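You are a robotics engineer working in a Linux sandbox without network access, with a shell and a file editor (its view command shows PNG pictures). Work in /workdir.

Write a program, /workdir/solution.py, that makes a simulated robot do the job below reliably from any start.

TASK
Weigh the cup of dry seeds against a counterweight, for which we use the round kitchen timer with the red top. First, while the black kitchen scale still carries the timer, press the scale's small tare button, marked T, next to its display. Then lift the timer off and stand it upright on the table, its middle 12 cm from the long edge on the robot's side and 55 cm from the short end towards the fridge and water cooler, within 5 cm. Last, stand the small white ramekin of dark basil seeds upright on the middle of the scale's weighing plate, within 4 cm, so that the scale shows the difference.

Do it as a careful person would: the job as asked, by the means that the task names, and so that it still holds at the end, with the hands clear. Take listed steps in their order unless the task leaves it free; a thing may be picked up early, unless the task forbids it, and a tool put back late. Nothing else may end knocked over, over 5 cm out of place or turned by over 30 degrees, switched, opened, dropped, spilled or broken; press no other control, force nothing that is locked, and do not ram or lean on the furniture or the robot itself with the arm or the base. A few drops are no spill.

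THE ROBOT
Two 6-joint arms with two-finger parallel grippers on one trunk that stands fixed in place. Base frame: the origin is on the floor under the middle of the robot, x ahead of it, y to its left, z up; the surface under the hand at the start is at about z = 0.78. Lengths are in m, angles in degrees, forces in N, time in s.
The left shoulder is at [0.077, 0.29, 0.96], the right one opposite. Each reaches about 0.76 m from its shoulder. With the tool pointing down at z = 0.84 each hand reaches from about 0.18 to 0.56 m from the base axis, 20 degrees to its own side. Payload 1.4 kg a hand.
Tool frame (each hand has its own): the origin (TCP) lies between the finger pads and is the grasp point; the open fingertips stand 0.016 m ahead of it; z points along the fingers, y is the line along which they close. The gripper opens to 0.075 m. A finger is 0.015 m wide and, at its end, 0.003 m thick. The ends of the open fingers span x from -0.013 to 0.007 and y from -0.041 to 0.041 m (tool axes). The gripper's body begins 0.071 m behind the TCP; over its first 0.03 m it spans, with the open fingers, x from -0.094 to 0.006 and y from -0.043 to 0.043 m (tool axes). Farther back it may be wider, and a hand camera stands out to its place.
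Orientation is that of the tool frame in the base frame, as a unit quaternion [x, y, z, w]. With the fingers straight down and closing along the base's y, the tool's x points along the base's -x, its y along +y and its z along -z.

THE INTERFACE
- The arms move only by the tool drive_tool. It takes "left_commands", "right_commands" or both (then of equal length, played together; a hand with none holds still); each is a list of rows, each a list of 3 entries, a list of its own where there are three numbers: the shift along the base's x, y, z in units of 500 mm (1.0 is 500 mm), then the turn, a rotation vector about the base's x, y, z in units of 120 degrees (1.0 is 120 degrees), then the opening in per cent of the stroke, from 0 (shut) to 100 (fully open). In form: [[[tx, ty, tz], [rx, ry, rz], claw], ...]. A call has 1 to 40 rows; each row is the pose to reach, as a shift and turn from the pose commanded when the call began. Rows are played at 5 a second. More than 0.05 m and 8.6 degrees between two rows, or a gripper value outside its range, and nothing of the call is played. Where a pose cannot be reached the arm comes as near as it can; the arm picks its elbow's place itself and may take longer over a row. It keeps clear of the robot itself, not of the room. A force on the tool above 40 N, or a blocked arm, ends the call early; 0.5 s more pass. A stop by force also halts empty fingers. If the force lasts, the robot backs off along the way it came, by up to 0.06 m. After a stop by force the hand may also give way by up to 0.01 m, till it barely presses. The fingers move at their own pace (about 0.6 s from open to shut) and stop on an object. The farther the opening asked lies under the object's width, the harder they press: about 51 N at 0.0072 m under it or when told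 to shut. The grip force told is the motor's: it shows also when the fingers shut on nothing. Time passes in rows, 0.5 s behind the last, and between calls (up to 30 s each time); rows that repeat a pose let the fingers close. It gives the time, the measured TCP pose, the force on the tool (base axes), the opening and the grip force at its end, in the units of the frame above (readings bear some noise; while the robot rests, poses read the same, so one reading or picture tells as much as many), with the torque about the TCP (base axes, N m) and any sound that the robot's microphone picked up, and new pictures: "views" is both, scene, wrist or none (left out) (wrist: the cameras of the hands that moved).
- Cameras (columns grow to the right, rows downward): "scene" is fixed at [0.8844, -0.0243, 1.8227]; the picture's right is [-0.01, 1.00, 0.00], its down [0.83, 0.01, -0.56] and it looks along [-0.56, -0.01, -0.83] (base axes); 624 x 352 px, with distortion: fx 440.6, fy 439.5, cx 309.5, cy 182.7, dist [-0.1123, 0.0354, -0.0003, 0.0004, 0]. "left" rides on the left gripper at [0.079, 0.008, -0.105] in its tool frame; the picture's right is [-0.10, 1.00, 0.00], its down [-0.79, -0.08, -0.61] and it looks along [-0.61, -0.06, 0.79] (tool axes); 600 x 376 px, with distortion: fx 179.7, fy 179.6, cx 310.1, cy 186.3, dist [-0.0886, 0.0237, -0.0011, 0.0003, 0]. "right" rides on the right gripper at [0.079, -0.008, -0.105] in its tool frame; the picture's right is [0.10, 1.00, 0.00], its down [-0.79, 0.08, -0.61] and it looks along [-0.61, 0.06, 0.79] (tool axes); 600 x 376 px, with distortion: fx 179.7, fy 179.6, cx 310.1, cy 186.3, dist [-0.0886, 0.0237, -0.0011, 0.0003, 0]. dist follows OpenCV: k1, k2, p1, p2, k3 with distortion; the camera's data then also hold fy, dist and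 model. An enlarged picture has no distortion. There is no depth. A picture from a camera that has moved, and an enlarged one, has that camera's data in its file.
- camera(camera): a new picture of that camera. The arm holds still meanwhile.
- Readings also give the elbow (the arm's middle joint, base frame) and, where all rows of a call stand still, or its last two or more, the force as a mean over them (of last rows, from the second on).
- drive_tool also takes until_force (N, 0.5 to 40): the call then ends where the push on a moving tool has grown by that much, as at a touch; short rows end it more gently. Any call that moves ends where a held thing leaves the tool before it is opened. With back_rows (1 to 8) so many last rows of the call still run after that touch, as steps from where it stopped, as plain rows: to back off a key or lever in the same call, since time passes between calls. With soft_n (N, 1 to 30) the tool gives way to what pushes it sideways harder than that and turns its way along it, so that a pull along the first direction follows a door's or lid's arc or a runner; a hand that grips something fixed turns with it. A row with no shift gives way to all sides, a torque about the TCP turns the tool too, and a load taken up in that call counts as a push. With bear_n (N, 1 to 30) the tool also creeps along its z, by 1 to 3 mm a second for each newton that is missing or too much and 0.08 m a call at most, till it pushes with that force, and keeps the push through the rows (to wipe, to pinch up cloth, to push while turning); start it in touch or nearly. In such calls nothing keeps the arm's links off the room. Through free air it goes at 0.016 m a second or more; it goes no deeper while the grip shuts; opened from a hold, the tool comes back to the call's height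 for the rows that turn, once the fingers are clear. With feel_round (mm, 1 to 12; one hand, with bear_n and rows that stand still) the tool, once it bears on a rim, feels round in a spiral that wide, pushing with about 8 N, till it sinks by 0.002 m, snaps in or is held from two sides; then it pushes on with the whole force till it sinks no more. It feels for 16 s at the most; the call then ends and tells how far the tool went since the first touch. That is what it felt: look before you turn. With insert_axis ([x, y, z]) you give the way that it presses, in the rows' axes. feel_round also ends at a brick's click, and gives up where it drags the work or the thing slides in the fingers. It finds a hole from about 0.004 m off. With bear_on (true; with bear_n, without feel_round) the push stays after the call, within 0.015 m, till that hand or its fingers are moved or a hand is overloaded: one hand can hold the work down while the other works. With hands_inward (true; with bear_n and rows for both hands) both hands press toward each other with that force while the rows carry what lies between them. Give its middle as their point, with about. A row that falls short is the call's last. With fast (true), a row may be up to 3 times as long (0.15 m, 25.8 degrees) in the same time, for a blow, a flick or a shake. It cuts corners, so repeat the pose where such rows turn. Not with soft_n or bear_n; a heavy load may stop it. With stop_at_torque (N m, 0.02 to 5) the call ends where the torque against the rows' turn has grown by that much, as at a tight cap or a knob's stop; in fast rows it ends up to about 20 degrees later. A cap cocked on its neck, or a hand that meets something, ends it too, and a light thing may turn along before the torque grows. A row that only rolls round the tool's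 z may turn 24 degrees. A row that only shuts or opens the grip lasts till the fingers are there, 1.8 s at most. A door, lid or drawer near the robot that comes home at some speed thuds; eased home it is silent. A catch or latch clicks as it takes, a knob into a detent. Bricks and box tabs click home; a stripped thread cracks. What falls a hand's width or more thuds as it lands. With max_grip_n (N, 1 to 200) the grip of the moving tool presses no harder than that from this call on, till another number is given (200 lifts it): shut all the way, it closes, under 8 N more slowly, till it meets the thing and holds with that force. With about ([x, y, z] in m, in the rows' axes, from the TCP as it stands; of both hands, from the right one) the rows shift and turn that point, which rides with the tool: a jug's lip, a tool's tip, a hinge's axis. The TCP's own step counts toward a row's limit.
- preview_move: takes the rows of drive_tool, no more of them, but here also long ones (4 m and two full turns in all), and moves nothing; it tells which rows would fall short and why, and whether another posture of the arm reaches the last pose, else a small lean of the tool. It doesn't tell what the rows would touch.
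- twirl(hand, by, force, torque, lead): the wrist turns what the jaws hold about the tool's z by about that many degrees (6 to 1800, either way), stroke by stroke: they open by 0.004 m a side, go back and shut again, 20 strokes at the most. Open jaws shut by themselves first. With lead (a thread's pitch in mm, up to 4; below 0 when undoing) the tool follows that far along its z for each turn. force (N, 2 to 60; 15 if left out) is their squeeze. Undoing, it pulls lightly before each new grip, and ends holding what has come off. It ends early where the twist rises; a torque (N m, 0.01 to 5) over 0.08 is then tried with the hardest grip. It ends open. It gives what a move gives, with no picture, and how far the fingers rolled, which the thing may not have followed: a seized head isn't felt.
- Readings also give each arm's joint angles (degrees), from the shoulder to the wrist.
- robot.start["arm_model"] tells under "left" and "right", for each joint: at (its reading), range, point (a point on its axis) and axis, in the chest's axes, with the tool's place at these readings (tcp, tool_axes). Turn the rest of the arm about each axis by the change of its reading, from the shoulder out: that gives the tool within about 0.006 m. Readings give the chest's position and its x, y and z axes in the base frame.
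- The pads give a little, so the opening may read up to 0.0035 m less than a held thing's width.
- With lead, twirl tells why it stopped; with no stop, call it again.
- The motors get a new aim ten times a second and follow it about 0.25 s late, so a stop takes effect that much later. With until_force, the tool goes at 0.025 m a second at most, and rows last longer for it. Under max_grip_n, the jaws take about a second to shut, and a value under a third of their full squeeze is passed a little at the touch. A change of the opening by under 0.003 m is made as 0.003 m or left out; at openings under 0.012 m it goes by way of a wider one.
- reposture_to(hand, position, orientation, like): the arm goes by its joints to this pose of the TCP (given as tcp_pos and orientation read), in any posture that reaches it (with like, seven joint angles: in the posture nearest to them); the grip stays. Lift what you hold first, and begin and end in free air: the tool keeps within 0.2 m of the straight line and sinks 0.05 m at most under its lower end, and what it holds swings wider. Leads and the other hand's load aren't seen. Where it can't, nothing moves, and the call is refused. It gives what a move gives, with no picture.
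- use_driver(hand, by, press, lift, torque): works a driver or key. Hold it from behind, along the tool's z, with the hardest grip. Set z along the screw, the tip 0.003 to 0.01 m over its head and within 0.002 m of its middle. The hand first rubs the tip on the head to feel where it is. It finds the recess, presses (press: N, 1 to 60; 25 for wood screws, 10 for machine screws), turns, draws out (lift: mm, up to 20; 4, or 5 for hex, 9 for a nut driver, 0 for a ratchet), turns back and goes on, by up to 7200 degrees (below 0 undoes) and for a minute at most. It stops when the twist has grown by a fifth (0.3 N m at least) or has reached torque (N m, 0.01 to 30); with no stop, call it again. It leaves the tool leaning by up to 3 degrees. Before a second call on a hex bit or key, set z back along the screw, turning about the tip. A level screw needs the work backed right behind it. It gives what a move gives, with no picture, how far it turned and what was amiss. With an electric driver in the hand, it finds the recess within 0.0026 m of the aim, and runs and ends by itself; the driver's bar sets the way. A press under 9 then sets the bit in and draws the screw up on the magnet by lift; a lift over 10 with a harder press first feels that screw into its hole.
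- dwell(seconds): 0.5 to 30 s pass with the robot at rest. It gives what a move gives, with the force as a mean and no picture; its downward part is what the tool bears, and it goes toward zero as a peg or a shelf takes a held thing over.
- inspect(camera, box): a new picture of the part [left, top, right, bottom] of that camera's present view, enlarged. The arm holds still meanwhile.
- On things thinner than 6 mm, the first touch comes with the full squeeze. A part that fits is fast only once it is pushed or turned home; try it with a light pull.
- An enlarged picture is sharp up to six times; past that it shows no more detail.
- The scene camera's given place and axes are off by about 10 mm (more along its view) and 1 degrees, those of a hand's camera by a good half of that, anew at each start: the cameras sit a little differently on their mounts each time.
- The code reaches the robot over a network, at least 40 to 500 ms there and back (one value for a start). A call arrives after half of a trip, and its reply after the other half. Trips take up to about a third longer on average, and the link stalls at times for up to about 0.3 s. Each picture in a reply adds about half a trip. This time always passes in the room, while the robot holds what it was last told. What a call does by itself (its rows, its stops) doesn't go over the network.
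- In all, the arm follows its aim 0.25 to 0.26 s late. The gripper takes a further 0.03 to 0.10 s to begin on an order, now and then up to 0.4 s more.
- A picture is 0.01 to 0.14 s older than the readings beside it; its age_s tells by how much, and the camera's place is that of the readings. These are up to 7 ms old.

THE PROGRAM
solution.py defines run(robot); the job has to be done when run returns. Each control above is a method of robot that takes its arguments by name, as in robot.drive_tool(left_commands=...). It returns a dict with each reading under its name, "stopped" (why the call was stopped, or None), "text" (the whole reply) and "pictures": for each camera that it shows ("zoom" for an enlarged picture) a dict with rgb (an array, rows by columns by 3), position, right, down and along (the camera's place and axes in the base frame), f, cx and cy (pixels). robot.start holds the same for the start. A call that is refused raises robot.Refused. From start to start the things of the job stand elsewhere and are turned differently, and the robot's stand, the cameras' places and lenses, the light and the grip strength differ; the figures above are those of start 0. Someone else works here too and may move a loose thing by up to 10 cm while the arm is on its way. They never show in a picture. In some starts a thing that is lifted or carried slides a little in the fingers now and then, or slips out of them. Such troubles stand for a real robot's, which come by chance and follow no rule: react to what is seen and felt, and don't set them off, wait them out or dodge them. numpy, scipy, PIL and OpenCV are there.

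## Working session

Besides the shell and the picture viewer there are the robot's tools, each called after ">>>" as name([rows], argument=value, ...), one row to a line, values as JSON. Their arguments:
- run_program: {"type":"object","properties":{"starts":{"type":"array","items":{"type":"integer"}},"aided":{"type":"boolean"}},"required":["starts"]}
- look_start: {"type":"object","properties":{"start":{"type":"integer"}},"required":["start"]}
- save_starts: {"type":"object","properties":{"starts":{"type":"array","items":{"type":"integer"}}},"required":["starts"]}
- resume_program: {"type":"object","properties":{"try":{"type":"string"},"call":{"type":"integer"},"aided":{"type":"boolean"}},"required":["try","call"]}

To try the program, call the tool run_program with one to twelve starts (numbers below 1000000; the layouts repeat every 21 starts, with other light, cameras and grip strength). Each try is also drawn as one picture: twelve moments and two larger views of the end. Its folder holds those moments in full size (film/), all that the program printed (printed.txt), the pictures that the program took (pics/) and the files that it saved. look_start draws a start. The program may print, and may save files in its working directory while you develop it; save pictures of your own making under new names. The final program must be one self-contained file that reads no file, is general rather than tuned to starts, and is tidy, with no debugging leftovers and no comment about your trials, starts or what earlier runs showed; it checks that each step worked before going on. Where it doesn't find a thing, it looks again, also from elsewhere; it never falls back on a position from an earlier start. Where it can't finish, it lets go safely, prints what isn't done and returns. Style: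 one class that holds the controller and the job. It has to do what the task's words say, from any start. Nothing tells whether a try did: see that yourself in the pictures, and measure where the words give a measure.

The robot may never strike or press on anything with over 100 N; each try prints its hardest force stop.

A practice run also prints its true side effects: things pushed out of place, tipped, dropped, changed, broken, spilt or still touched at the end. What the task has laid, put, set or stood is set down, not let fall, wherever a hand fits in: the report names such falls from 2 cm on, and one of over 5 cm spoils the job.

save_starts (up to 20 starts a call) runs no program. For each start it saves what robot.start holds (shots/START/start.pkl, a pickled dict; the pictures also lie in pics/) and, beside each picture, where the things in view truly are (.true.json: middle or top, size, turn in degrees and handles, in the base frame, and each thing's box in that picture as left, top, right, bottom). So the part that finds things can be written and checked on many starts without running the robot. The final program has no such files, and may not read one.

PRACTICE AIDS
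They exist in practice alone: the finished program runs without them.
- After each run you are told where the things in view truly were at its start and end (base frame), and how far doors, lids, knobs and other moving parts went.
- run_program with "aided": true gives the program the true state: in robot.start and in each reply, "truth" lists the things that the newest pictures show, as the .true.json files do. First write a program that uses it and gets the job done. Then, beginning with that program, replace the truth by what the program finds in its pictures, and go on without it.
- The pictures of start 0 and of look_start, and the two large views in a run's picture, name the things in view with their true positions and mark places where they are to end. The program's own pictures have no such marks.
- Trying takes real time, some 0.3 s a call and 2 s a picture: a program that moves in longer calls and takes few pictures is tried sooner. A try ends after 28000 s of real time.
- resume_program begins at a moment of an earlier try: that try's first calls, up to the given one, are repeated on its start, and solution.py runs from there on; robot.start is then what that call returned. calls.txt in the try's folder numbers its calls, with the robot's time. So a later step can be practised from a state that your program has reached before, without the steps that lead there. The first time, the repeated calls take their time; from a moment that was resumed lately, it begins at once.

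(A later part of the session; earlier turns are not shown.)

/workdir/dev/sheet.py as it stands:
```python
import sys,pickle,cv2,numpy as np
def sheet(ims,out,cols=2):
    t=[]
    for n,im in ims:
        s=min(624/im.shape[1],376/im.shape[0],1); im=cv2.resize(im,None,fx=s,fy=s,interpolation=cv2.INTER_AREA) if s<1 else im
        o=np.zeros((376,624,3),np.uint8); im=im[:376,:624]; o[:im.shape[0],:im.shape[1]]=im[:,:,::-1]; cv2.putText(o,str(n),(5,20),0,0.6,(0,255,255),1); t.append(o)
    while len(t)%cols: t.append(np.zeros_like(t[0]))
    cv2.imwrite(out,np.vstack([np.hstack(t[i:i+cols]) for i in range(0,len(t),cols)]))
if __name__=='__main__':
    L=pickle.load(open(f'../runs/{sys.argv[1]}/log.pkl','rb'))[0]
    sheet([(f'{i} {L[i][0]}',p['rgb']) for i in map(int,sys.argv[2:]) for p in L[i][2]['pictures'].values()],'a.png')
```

>>> run_program(starts=[3,4,5,6,7,8], aided=true)

```text
start 3: the program ran to its end; ended at 313 s after 265 calls; force stops 0; side effects: none; picture: runs/007_start3/film.png
truly, at the start (base frame, m): kitchen scale tare button middle [0.299, -0.085, 0.799], slid to -0.0 (shut 0.0, open 0.002); kitchen timer middle [0.403, -0.03, 0.815], turned -90.0 degrees; table front strip top [0.375, -0.05, 0.78], turned -90.0 degrees; ramekin middle [0.447, -0.234, 0.803], turned -24.0 degrees; kitchen scale pan top [0.403, -0.03, 0.798], turned -90.0 degrees; dial middle [0.403, -0.03, 0.846], turned to 0.0 degrees (shut 0.0, open 355.0); kitchen scale middle [0.385, -0.03, 0.789], turned -90.0 degrees; artificial flower bunch middle [0.644, -0.243, 0.877], turned -90.0 degrees; woven flower basket middle [0.657, -0.235, 0.826], turned -90.0 degrees; clear plastic tub middle [0.65, -0.05, 0.812], turned -88.0 degrees; coconut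 jelly middle [0.649, -0.05, 0.79]
truly, at the end (base frame, m): kitchen scale tare button middle [0.301, -0.084, 0.799], slid to -0.0 (shut 0.0, open 0.002); kitchen timer middle [0.363, 0.169, 0.797], turned -74.0 degrees; table front strip top [0.375, -0.05, 0.78], turned -90.0 degrees; ramekin middle [0.405, -0.02, 0.821], turned 7.0 degrees; kitchen scale pan top [0.403, -0.027, 0.798], turned -89.0 degrees; dial middle [0.363, 0.169, 0.828], turned to 0.0 degrees (shut 0.0, open 355.0); glass mug middle [0.612, 0.382, 0.846], turned 110.0 degrees; milk powder sachet middle [0.59, 0.52, 0.786], turned -82.0 degrees; artificial flower bunch middle [0.644, -0.243, 0.877], turned -90.0 degrees; orange drink sachet middle [0.57, 0.64, 0.784], turned -96.0 degrees; spoon middle [0.62, -0.47, 0.789], turned -4.0 degrees
truly, parts that move: kitchen scale tare button slides from 0 (shut) to 2 (open) mm: -0 at the start, -0 to 0.2 on the way, -0 at the end; dial turns from 0 (shut) to 355 (open) degrees: 0 at the start, 0 to 0 on the way, 0 at the end
Looking again: the right hand was stopped in row 13 (right hand): the held thing left the tool; the commanded pose is now the measured one.
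Done: the scale is tared, the timer stands at its place and the ramekin on the plate.

start 4: the program ran to its end; ended at 161 s after 115 calls; force stops 0; side effects: none; picture: runs/007_start4/film.png
truly, at the start (base frame, m): kitchen scale tare button middle [0.399, -0.035, 0.799], slid to -0.0 (shut 0.0, open 0.002); kitchen timer middle [0.503, 0.02, 0.815], turned -90.0 degrees; table front strip top [0.475, 0.0, 0.78], turned -90.0 degrees; ramekin middle [0.41, -0.161, 0.803], turned -121.0 degrees; kitchen scale pan top [0.503, 0.02, 0.798], turned -90.0 degrees; dial middle [0.503, 0.02, 0.846], turned to 0.0 degrees (shut 0.0, open 355.0); kitchen scale middle [0.485, 0.02, 0.789], turned -90.0 degrees
truly, at the end (base frame, m): kitchen scale tare button middle [0.399, -0.035, 0.799], slid to -0.0 (shut 0.0, open 0.002); kitchen timer middle [0.472, 0.205, 0.797], turned -71.0 degrees; table front strip top [0.475, 0.0, 0.78], turned -90.0 degrees; ramekin middle [0.507, 0.026, 0.821], turned -110.0 degrees; kitchen scale pan top [0.503, 0.02, 0.798], turned -90.0 degrees; dial middle [0.472, 0.205, 0.828], turned to 0.0 degrees (shut 0.0, open 355.0)
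truly, parts that move: kitchen scale tare button slides from 0 (shut) to 2 (open) mm: -0 at the start, -0 to 0.9 on the way, -0 at the end; dial turns from 0 (shut) to 355 (open) degrees: 0 at the start, 0 to 0 on the way, 0 at the end
Done: the scale is tared, the timer stands at its place and the ramekin on the plate.

start 5: the program ran to its end; ended at 156 s after 181 calls; force stops 0; side effects: timer tipped; timer on the floor; timer was dropped, not set down; kitchen timer was let fall 76 cm into its place; picture: runs/007_start5/film.png
truly, at the start (base frame, m): kitchen scale tare button middle [0.399, -0.085, 0.799], slid to -0.0 (shut 0.0, open 0.002); kitchen timer middle [0.503, -0.03, 0.815], turned -90.0 degrees; table front strip top [0.475, -0.05, 0.78], turned -90.0 degrees; ramekin middle [0.448, -0.268, 0.803], turned -14.0 degrees; kitchen scale pan top [0.503, -0.03, 0.798], turned -90.0 degrees; dial middle [0.503, -0.03, 0.846], turned to 0.0 degrees (shut 0.0, open 355.0); kitchen scale middle [0.485, -0.03, 0.789], turned -90.0 degrees
truly, at the end (base frame, m): kitchen scale tare button middle [0.399, -0.085, 0.799], slid to -0.0 (shut 0.0, open 0.002); kitchen timer middle [0.234, -0.183, 0.031], turned -172.0 degrees; table front strip top [0.475, -0.05, 0.78], turned -90.0 degrees; ramekin middle [0.448, -0.268, 0.803], turned -14.0 degrees; kitchen scale pan top [0.503, -0.03, 0.798], turned -90.0 degrees
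truly, parts that move: kitchen scale tare button slides from 0 (shut) to 2 (open) mm: -0 at the start, -0 to -0 on the way, -0 at the end; dial turns from 0 (shut) to 355 (open) degrees: 0 at the start, 0 to 1.3 on the way, 1.2 at the end
Looking again: the timer isn't to be seen standing.
Looking again: the timer isn't to be seen standing.
Looking again: the timer isn't to be seen standing.
Looking again: the timer isn't to be seen standing.
Looking again: the timer isn't to be seen standing.
Looking again: the timer isn't to be seen standing.
Giving up: it didn't work in several attempts. Not done: pressing the tare button; standing the timer at its place on the table; standing the ramekin on the middle of the plate.

start 6: the program ran to its end; ended at 117 s after 117 calls; force stops 0; side effects: none; picture: runs/007_start6/film.png
truly, at the start (base frame, m): kitchen scale tare button middle [0.299, -0.085, 0.799], slid to -0.0 (shut 0.0, open 0.002); kitchen timer middle [0.403, -0.03, 0.815], turned -90.0 degrees; table front strip top [0.375, -0.05, 0.78], turned -90.0 degrees; ramekin middle [0.452, -0.285, 0.803], turned -77.0 degrees; kitchen scale pan top [0.403, -0.03, 0.798], turned -90.0 degrees; dial middle [0.403, -0.03, 0.846], turned to 0.0 degrees (shut 0.0, open 355.0); kitchen scale middle [0.385, -0.03, 0.789], turned -90.0 degrees; artificial flower bunch middle [0.644, -0.243, 0.877], turned -90.0 degrees; woven flower basket middle [0.657, -0.235, 0.826], turned -90.0 degrees; clear plastic tub middle [0.65, -0.05, 0.812], turned -88.0 degrees; coconut jelly middle [0.649, -0.05, 0.79]
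truly, at the end (base frame, m): kitchen scale tare button middle [0.299, -0.085, 0.799], slid to -0.0 (shut 0.0, open 0.002); kitchen timer middle [0.361, 0.155, 0.797], turned -72.0 degrees; table front strip top [0.375, -0.05, 0.78], turned -90.0 degrees; ramekin middle [0.405, -0.027, 0.821], turned -42.0 degrees; kitchen scale pan top [0.403, -0.03, 0.798], turned -90.0 degrees; dial middle [0.361, 0.155, 0.828], turned to 0.0 degrees (shut 0.0, open 355.0); glass mug middle [0.612, 0.382, 0.846], turned 110.0 degrees; milk powder sachet middle [0.59, 0.52, 0.786], turned -82.0 degrees; artificial flower bunch middle [0.644, -0.243, 0.877], turned -90.0 degrees; orange drink sachet middle [0.57, 0.64, 0.784], turned -96.0 degrees; spoon middle [0.62, -0.47, 0.789], turned -4.0 degrees
truly, parts that move: kitchen scale tare button slides from 0 (shut) to 2 (open) mm: -0 at the start, -0 to 1.1 on the way, -0 at the end; dial turns from 0 (shut) to 355 (open) degrees: 0 at the start, 0 to 0 on the way, 0 at the end
Done: the scale is tared, the timer stands at its place and the ramekin on the plate.

start 7: the program ran to its end; ended at 128 s after 122 calls; force stops 0; side effects: none; picture: runs/007_start7/film.png
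truly, at the start (base frame, m): kitchen scale tare button middle [0.349, -0.085, 0.799], slid to -0.0 (shut 0.0, open 0.002); kitchen timer middle [0.453, -0.03, 0.815], turned -90.0 degrees; table front strip top [0.425, -0.05, 0.78], turned -90.0 degrees; ramekin middle [0.544, -0.268, 0.803], turned 5.0 degrees; kitchen scale pan top [0.453, -0.03, 0.798], turned -90.0 degrees; dial middle [0.453, -0.03, 0.846], turned to 0.0 degrees (shut 0.0, open 355.0); kitchen scale middle [0.435, -0.03, 0.789], turned -90.0 degrees; artificial flower bunch middle [0.694, -0.243, 0.877], turned -90.0 degrees
truly, at the end (base frame, m): kitchen scale tare button middle [0.349, -0.085, 0.799], slid to -0.0 (shut 0.0, open 0.002); kitchen timer middle [0.406, 0.158, 0.797], turned -76.0 degrees; table front strip top [0.425, -0.05, 0.78], turned -90.0 degrees; ramekin middle [0.456, -0.029, 0.821], turned 33.0 degrees; kitchen scale pan top [0.453, -0.03, 0.798], turned -90.0 degrees; dial middle [0.406, 0.158, 0.828], turned to 0.0 degrees (shut 0.0, open 355.0); glass mug middle [0.662, 0.382, 0.846], turned 110.0 degrees; milk powder sachet middle [0.64, 0.52, 0.786], turned -82.0 degrees
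truly, parts that move: kitchen scale tare button slides from 0 (shut) to 2 (open) mm: -0 at the start, -0 to 0.6 on the way, -0 at the end; dial turns from 0 (shut) to 355 (open) degrees: 0 at the start, 0 to 0 on the way, 0 at the end
Done: the scale is tared, the timer stands at its place and the ramekin on the plate.

start 8: the program ran to its end; ended at 166 s after 115 calls; force stops 0; side effects: none; picture: runs/007_start8/film.png
truly, at the start (base frame, m): kitchen scale tare button middle [0.349, -0.085, 0.799], slid to -0.0 (shut 0.0, open 0.002); kitchen timer middle [0.453, -0.03, 0.815], turned -90.0 degrees; table front strip top [0.425, -0.05, 0.78], turned -90.0 degrees; ramekin middle [0.489, -0.253, 0.803], turned 75.0 degrees; kitchen scale pan top [0.453, -0.03, 0.798], turned -90.0 degrees; dial middle [0.453, -0.03, 0.846], turned to 0.0 degrees (shut 0.0, open 355.0); kitchen scale middle [0.435, -0.03, 0.789], turned -90.0 degrees; artificial flower bunch middle [0.694, -0.243, 0.877], turned -90.0 degrees
truly, at the end (base frame, m): kitchen scale tare button middle [0.349, -0.085, 0.799], slid to -0.0 (shut 0.0, open 0.002); kitchen timer middle [0.404, 0.163, 0.797], turned -72.0 degrees; table front strip top [0.425, -0.05, 0.78], turned -90.0 degrees; ramekin middle [0.456, -0.03, 0.821], turned 101.0 degrees; kitchen scale pan top [0.453, -0.03, 0.798], turned -90.0 degrees; dial middle [0.404, 0.163, 0.828], turned to 0.0 degrees (shut 0.0, open 355.0); glass mug middle [0.662, 0.382, 0.846], turned 110.0 degrees; milk powder sachet middle [0.64, 0.52, 0.786], turned -82.0 degrees
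truly, parts that move: kitchen scale tare button slides from 0 (shut) to 2 (open) mm: -0 at the start, -0 to 0.9 on the way, -0 at the end; dial turns from 0 (shut) to 355 (open) degrees: 0 at the start, 0 to 0 on the way, 0 at the end
Done: the scale is tared, the timer stands at its place and the ramekin on the plate.
```

```bash
cd /workdir; python3 dev/summ.py runs/007_*; head -42 runs/007_start5/trace.txt | cut -c1-240
```

```text
s/007_start3 timer [-12.0, 9.0] ram [2.0, 10.0] | q timer follow 0.00 hang 0.89 ram follow 0.69 hang 0.71 fing 0.63 | 56 moved timer [43.0, -30.0, 0.0]; 73 slide timer 5; 203 slide mekin -30; 203 stopped in row 13 (right hand): the held thing left the tool; the comm
s/007_start4 timer [-3.0, -5.0] ram [4.0, 6.0] | q timer follow 0.86 hang 0.90 ram follow 0.72 hang 0.71 fing 0.65 | 
s/007_start5 timer [-241.0, -343.0] ram [-55.0, -238.0] | q timer follow 0.97 hang 0.93 ram follow 9.00 hang 9.00 fing 0.64 | 39 slide timer -43; 47 moved timer [-62.0, -174.0, -784.0]; 47 tilt timer 99; 47 heard thud; 48 moved timer [0.0, 22.0, -8.0]; 48 tilt timer 90; 49 tilt timer 90; 56 tilt timer 90; 58 tilt timer 90; 60 tilt timer 90; 62 tilt timer 90; 64 tilt timer 90; 66 tilt timer 90; 68 tilt timer 90; 70 tilt timer 90; 78 tilt timer 90; 80 tilt timer 90; 82 tilt timer 90; 84 tilt timer 90; 86 tilt timer 90; 88 tilt timer 90; 90 tilt timer 90; 92 tilt timer 90; 100 tilt timer 90; 102 tilt timer 90; 104 tilt timer 90; 106 tilt timer 90; 108 tilt timer 90; 110 tilt timer 90; 112 tilt timer 90; 114 tilt timer 90; 122 tilt timer 90; 124 tilt timer 90; 126 tilt timer 90; 128 tilt timer 90; 130 tilt timer 90; 132 tilt timer 90; 134 tilt timer 90; 136 tilt timer 90; 144 tilt timer 90; 146 tilt timer 90; 148 tilt timer 90; 150 tilt timer 90; 152 tilt timer 90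; 154 tilt timer 90; 156 tilt timer 90; 158 tilt timer 90; 166 tilt timer 90; 168 tilt timer 90; 170 tilt timer 90; 172 tilt timer 90; 174 tilt timer 90; 176 tilt timer 90; 178 tilt timer 90; 180 tilt timer 90
s/007_start6 timer [-14.0, -5.0] ram [2.0, 3.0] | q timer follow 0.86 hang 0.87 ram follow 0.72 hang 0.72 fing 0.60 | 
s/007_start7 timer [-19.0, -2.0] ram [3.0, 1.0] | q timer follow 0.00 hang 0.85 ram follow 0.76 hang 0.69 fing 0.64 | 46 moved timer [-20.0, 46.0, 0.0]
s/007_start8 timer [-21.0, 3.0] ram [3.0, 0.0] | q timer follow 0.89 hang 0.92 ram follow 0.72 hang 0.71 fing 0.64 | 
1 t3.0 move<park<calibrate l d[17.4 343.1 30.2] p[0.2787 0.4207 1.0197] F[-2.5 -2.5 -2.9] w0.0750 g0 ti[0.503 -0.03 0.815] t0 me[0.448 -0.268 0.803] t0  
3 left calibrate fingers [-0.0017 -0.0057 0.0036] [-0.4 0.2 0.8] q0.65 guess [0.0 0.0 0.0]
4 t6.2 move<park<calibrate r d[-17.9 -272.5 30.7] p[0.279 -0.4191 1.0201] F[-4.4 2.8 -3.3] w0.0750 g0 ti[0.503 -0.03 0.815] t0 me[0.448 -0.268 0.803] t0  
6 right calibrate fingers [-0.0071 0.003 0.0016] [-0.7 -0.2 0.4] q0.64 guess [0.0 0.0 0.0]
8 scene find scale [0.4044 -0.0292 0.7985] [-1.5 0.0 -180.9] q0.72 guess [0.404 -0.032 0.798] shows_mark=True
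10 scene find ramekin [0.4491 -0.2752 0.7872] [0.1 0.4 0.0] q0.99 guess [0.448 -0.276 0.789]
12 scene tare scale [0.4044 -0.0293 0.7986] [-1.5 -0.0 -180.9] q0.72 guess [0.404 -0.032 0.798] shows_mark=True
14 scene find<tare timer [0.5083 -0.0294 0.798] [1.4 -0.2 -0.0] q1.00 guess [0.51 -0.02 0.789]
15 t15.7 move<home_in<pick<tare r d[225.4 387.3 -105.1] p[0.5053 -0.0338 0.9191] F[-6.0 -4.5 -1.6] w0.0750 g0 ti[0.503 -0.03 0.815] t0 me[0.448 -0.268 0.803] t0  
17 right search_near<home_in<pick timer [0.5036 -0.031 0.7958] [0.3 -0.7 0.0] q1.00 guess [0.506 -0.029 0.789]
18 t17.0 move<home_in<pick<tare r d[-7.1 -0.1 -32.4] p[0.4982 -0.0348 0.8762] F[8.5 4.9 1.7] w0.0750 g0 ti[0.503 -0.03 0.815] t0 me[0.448 -0.268 0.803] t0  
19 t18.0 move<home_in<pick<tare r d[0.0 0.9 10.5] p[0.4976 -0.0344 0.8846] F[-0.4 -0.5 -2.6] w0.0750 g0 ti[0.503 -0.03 0.815] t0 me[0.448 -0.268 0.803] t0  
21 right follow<home_in<pick<tare timer [0.5039 -0.0301 0.7964] [0.1 -0.4 0.0] q1.00 guess [0.503 -0.031 0.796]
22 t21.5 pick<tare r d[1.8 1.8 -61.4] p[0.5019 -0.03 0.8391] F[-0.2 0.9 1.8] w0.0750 g0 ti[0.503 -0.03 0.815] t0 me[0.448 -0.268 0.803] t0  
24 right follow<pick<tare timer [0.5055 -0.0288 0.7956] [0.4 -1.1 0.0] q0.97 guess [0.504 -0.03 0.796]
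25 t23.1 pick<tare r d[-1.0 -1.4 -16.7] p[0.4998 -0.0305 0.8212] F[-6.8 -4.3 1.6] w0.0750 g0 ti[0.503 -0.03 0.815] t0 me[0.448 -0.268 0.803] t0  
27 right follow<pick<tare timer [0.5073 -0.0283 0.7959] [1.0 -1.8 0.0] q0.99 guess [0.505 -0.029 0.796]
28 t24.8 grip<pick<tare r d[0.0 0.0 0.0] p[0.5002 -0.0317 0.82] F[-1.5 -0.9 0.9] w0.0609 g53 ti[0.503 -0.029 0.815] t0 me[0.448 -0.268 0.803] t0  
29 t25.8 move<carry<tare r d[0.6 0.4 16.2] p[0.4946 -0.0347 0.826] F[-4.7 -2.8 -2.1] w0.0609 g53 ti[0.497 -0.033 0.82] t3 me[0.448 -0.268 0.803] t0  
30 t27.0 move<carry<tare r d[6.2 3.4 10.2] p[0.4997 -0.0328 0.831] F[1.1 -0.1 -3.0] w0.0609 g53 ti[0.501 -0.03 0.825] t3 me[0.448 -0.268 0.803] t0  
31 t27.9 move<carry<tare r d[1.1 1.5 5.2] p[0.4994 -0.0311 0.8313] F[-1.2 -0.4 -3.4] w0.0609 g53 ti[0.502 -0.029 0.825] t2 me[0.448 -0.268 0.803] t0  
32 t28.9 move<carry<tare r d[1.4 -0.2 4.9] p[0.5007 -0.0316 0.833] F[3.2 1.1 -2.6] w0.0609 g53 ti[0.503 -0.029 0.827] t2 me[0.448 -0.268 0.803] t0  
33 right hanging<carry<tare timer [0.5091 -0.0199 0.8013] [-1.6 6.3 0.0] q0.93 guess [0.507 -0.029 0.809]
34 t30.1 move<carry<tare r d[-1.9 -8.5 10.5] p[0.5011 -0.0354 0.8473] F[10.3 6.2 -3.9] w0.0609 g53 ti[0.503 -0.032 0.841] t1 me[0.448 -0.268 0.803] t0  
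35 t31.1 move<carry<tare r d[-2.3 -4.7 -3.8] p[0.498 -0.042 0.8444] F[-3.7 -1.8 -3.1] w0.0609 g53 ti[0.499 -0.038 0.839] t2 me[0.448 -0.268 0.803] t0  
36 right hanging<carry<tare timer [0.5063 -0.0294 0.813] [-1.2 6.3 -0.0] q0.96 guess [0.506 -0.03 0.813]
37 t32.3 move<carry<tare r d[-19.6 1.0 -1.1] p[0.4798 -0.0442 0.8434] F[7.8 2.3 -1.9] w0.0609 g53 ti[0.483 -0.043 0.837] t2 me[0.448 -0.268 0.803] t0  
38 right hanging<carry<tare timer [0.4886 -0.031 0.811] [-1.8 6.2 -0.0] q0.96 guess [0.488 -0.032 0.812]
39 t34.0 move<carry<tare r d[-2.0 2.7 18.9] p[0.4801 -0.0399 0.8656] F[1.1 0.7 0.4] w0.0598 g53 ti[0.476 -0.042 0.816] t0 me[0.448 -0.268 0.803] t0  
40 right hanging<carry<tare timer [0.4796 -0.0406 0.7953] [0.3 -0.5 0.0] q1.00 guess [0.489 -0.026 0.833]
41 t35.7 move<carry<tare r d[8.1 12.8 34.5] p[0.4868 -0.0272 0.9047] F[-8.8 -7.0 -4.0] w0.0598 g52 ti[0.483 -0.028 0.855] t1 me[0.448 -0.268 0.803] t0  
42 right hanging<carry<tare timer [0.4856 -0.0279 0.8347] [0.2 0.2 0.0] q1.00 guess [0.486 -0.028 0.834]
43 t39.6 move<carry<tare r d[-185.0 0.9 -4.9] p[0.3036 -0.0262 0.8971] F[3.0 2.7 -1.5] w0.0598 g52 ti[0.299 -0.028 0.846] t1 me[0.448 -0.268 0.803] t0  
44 right hanging<carry<tare timer [0.3014 -0.0288 0.8274] [-0.7 0.7 0.0] q1.00 guess [0.302 -0.028 0.827]
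45 t41.0 touch_down<carry<tare r d[0.0 0.0 -29.5] p[0.2989 -0.0305 0.8915] F[-2.0 -2.3 -2.7] w0.0598 g54 ti[0.294 -0.033 0.841] t3 me[0.448 -0.268 0.803] t0 TOUCH 
46 t42.9 touch_down<carry<tare r d[0.0 0.0 -23.9] p[0.301 -0.0283 0.8729] F[-1.0 -0.5 0.9] w0.0598 g53 ti[0.296 -0.031 0.823] t2 me[0.448 -0.268 0.803] t0  
47 t44.2 grip<let_go<tare r d[0.0 0.0 0.0] p[0.3009 -0.0274 0.8732] F[0.6 -1.1 0.6] w0.0748 g0 ti[0.234 -0.205 0.039] t99 me[0.448 -0.268 0.803] t0  ['heard: thud']
48 t45.5 move<rise<park<clear_hands r d[0.0 0.0 41.8] p[0.3014 -0.0278 0.9078] F[-0.9 -1.8 -3.4] w0.0748 g0 ti[0.234 -0.183 0.031] t90 me[0.448 -0.268 0.803] t0  
49 t48.9 move<park<clear_hands r d[-21.4 -392.2 112.2] p[0.2823 -0.4169 1.0241] F[-2.6 2.9 -2.0] w0.0748 g0 ti[0.234 -0.183 0.031] t90 me[0.448 -0.268 0.803] t0  
51 scene tare scale [0.2558 0.4465 0.7982] [-0.0 -0.0 2.8] q0.26 guess [0.246 0.446 0.798]
52 scene tare scale [0.2583 0.3961 0.7981] [0.0 0.0 2.9] q0.26 guess [0.256 0.396 0.798]
53 scene tare scale [0.2306 -0.0559 0.7796] [-0.1 0.1 -0.4] q0.65 guess [0.23 -0.058 0.798]
```

View /workdir/runs/007_start5/film.png

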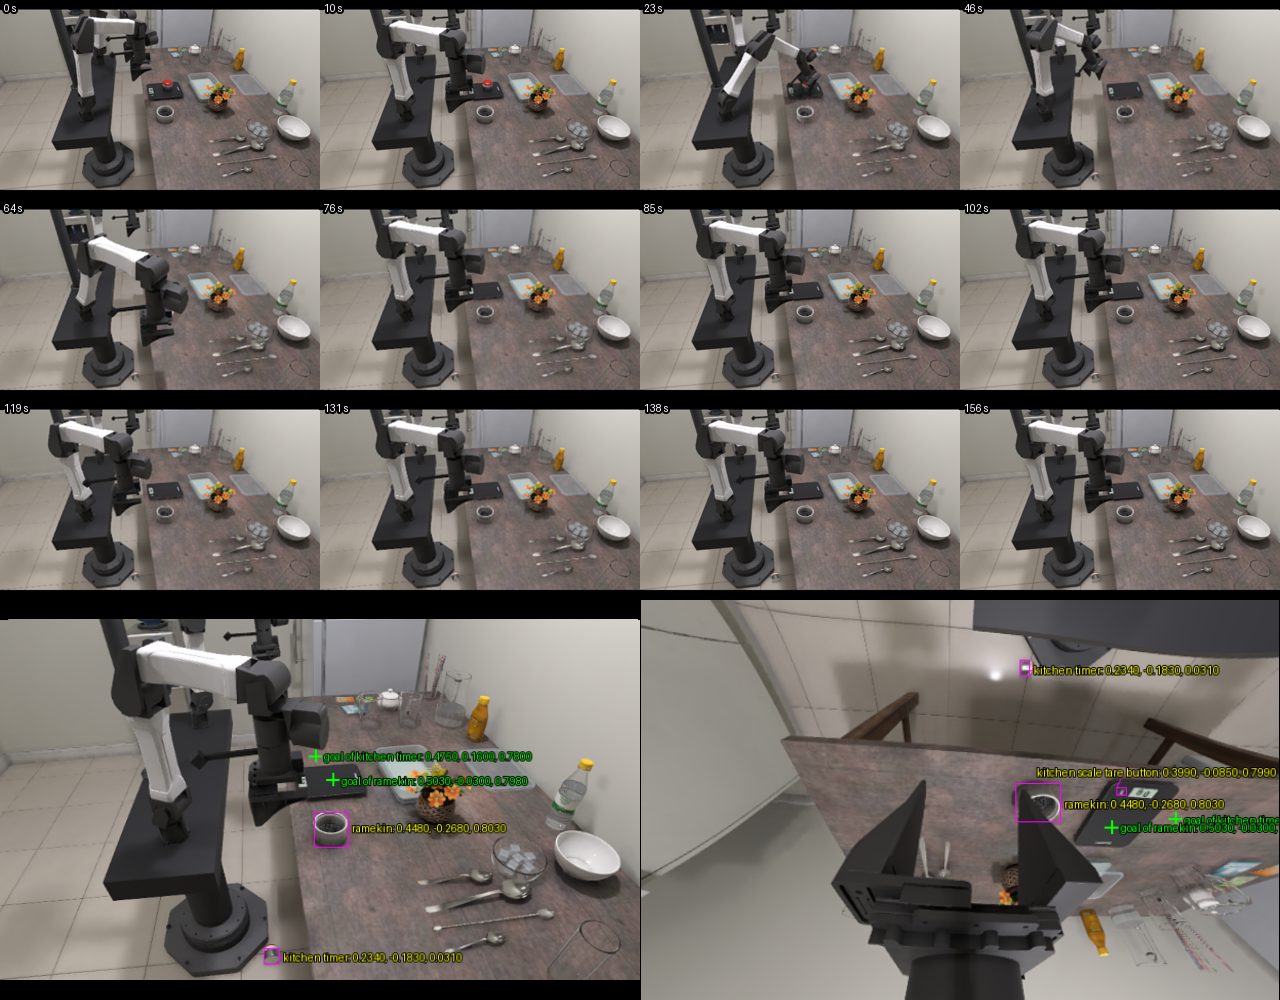

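```bash
cd /workdir/dev; python3 - <<'E'
import pickle,cv2,numpy as np
from sheet import sheet
L=pickle.load(open('../runs/007_start5/log.pkl','rb'))[0]
ims=[(i,p['rgb']) for i in (7,8) for p in L[i][2]['pictures'].values()]
sheet(ims,'b.png')
t=[cv2.resize(pickle.load(open(f'../shots/{k}/start.pkl','rb'))['pictures']['scene']['rgb'],(312,176),interpolation=cv2.INTER_AREA)[:,:,::-1] for k in range(20)]
cv2.imwrite('a.png',np.vstack([cv2.imread('b.png')]+[np.hstack(t[i:i+4]) for i in range(0,20,4)]))
E
```

```text
(no output)
```

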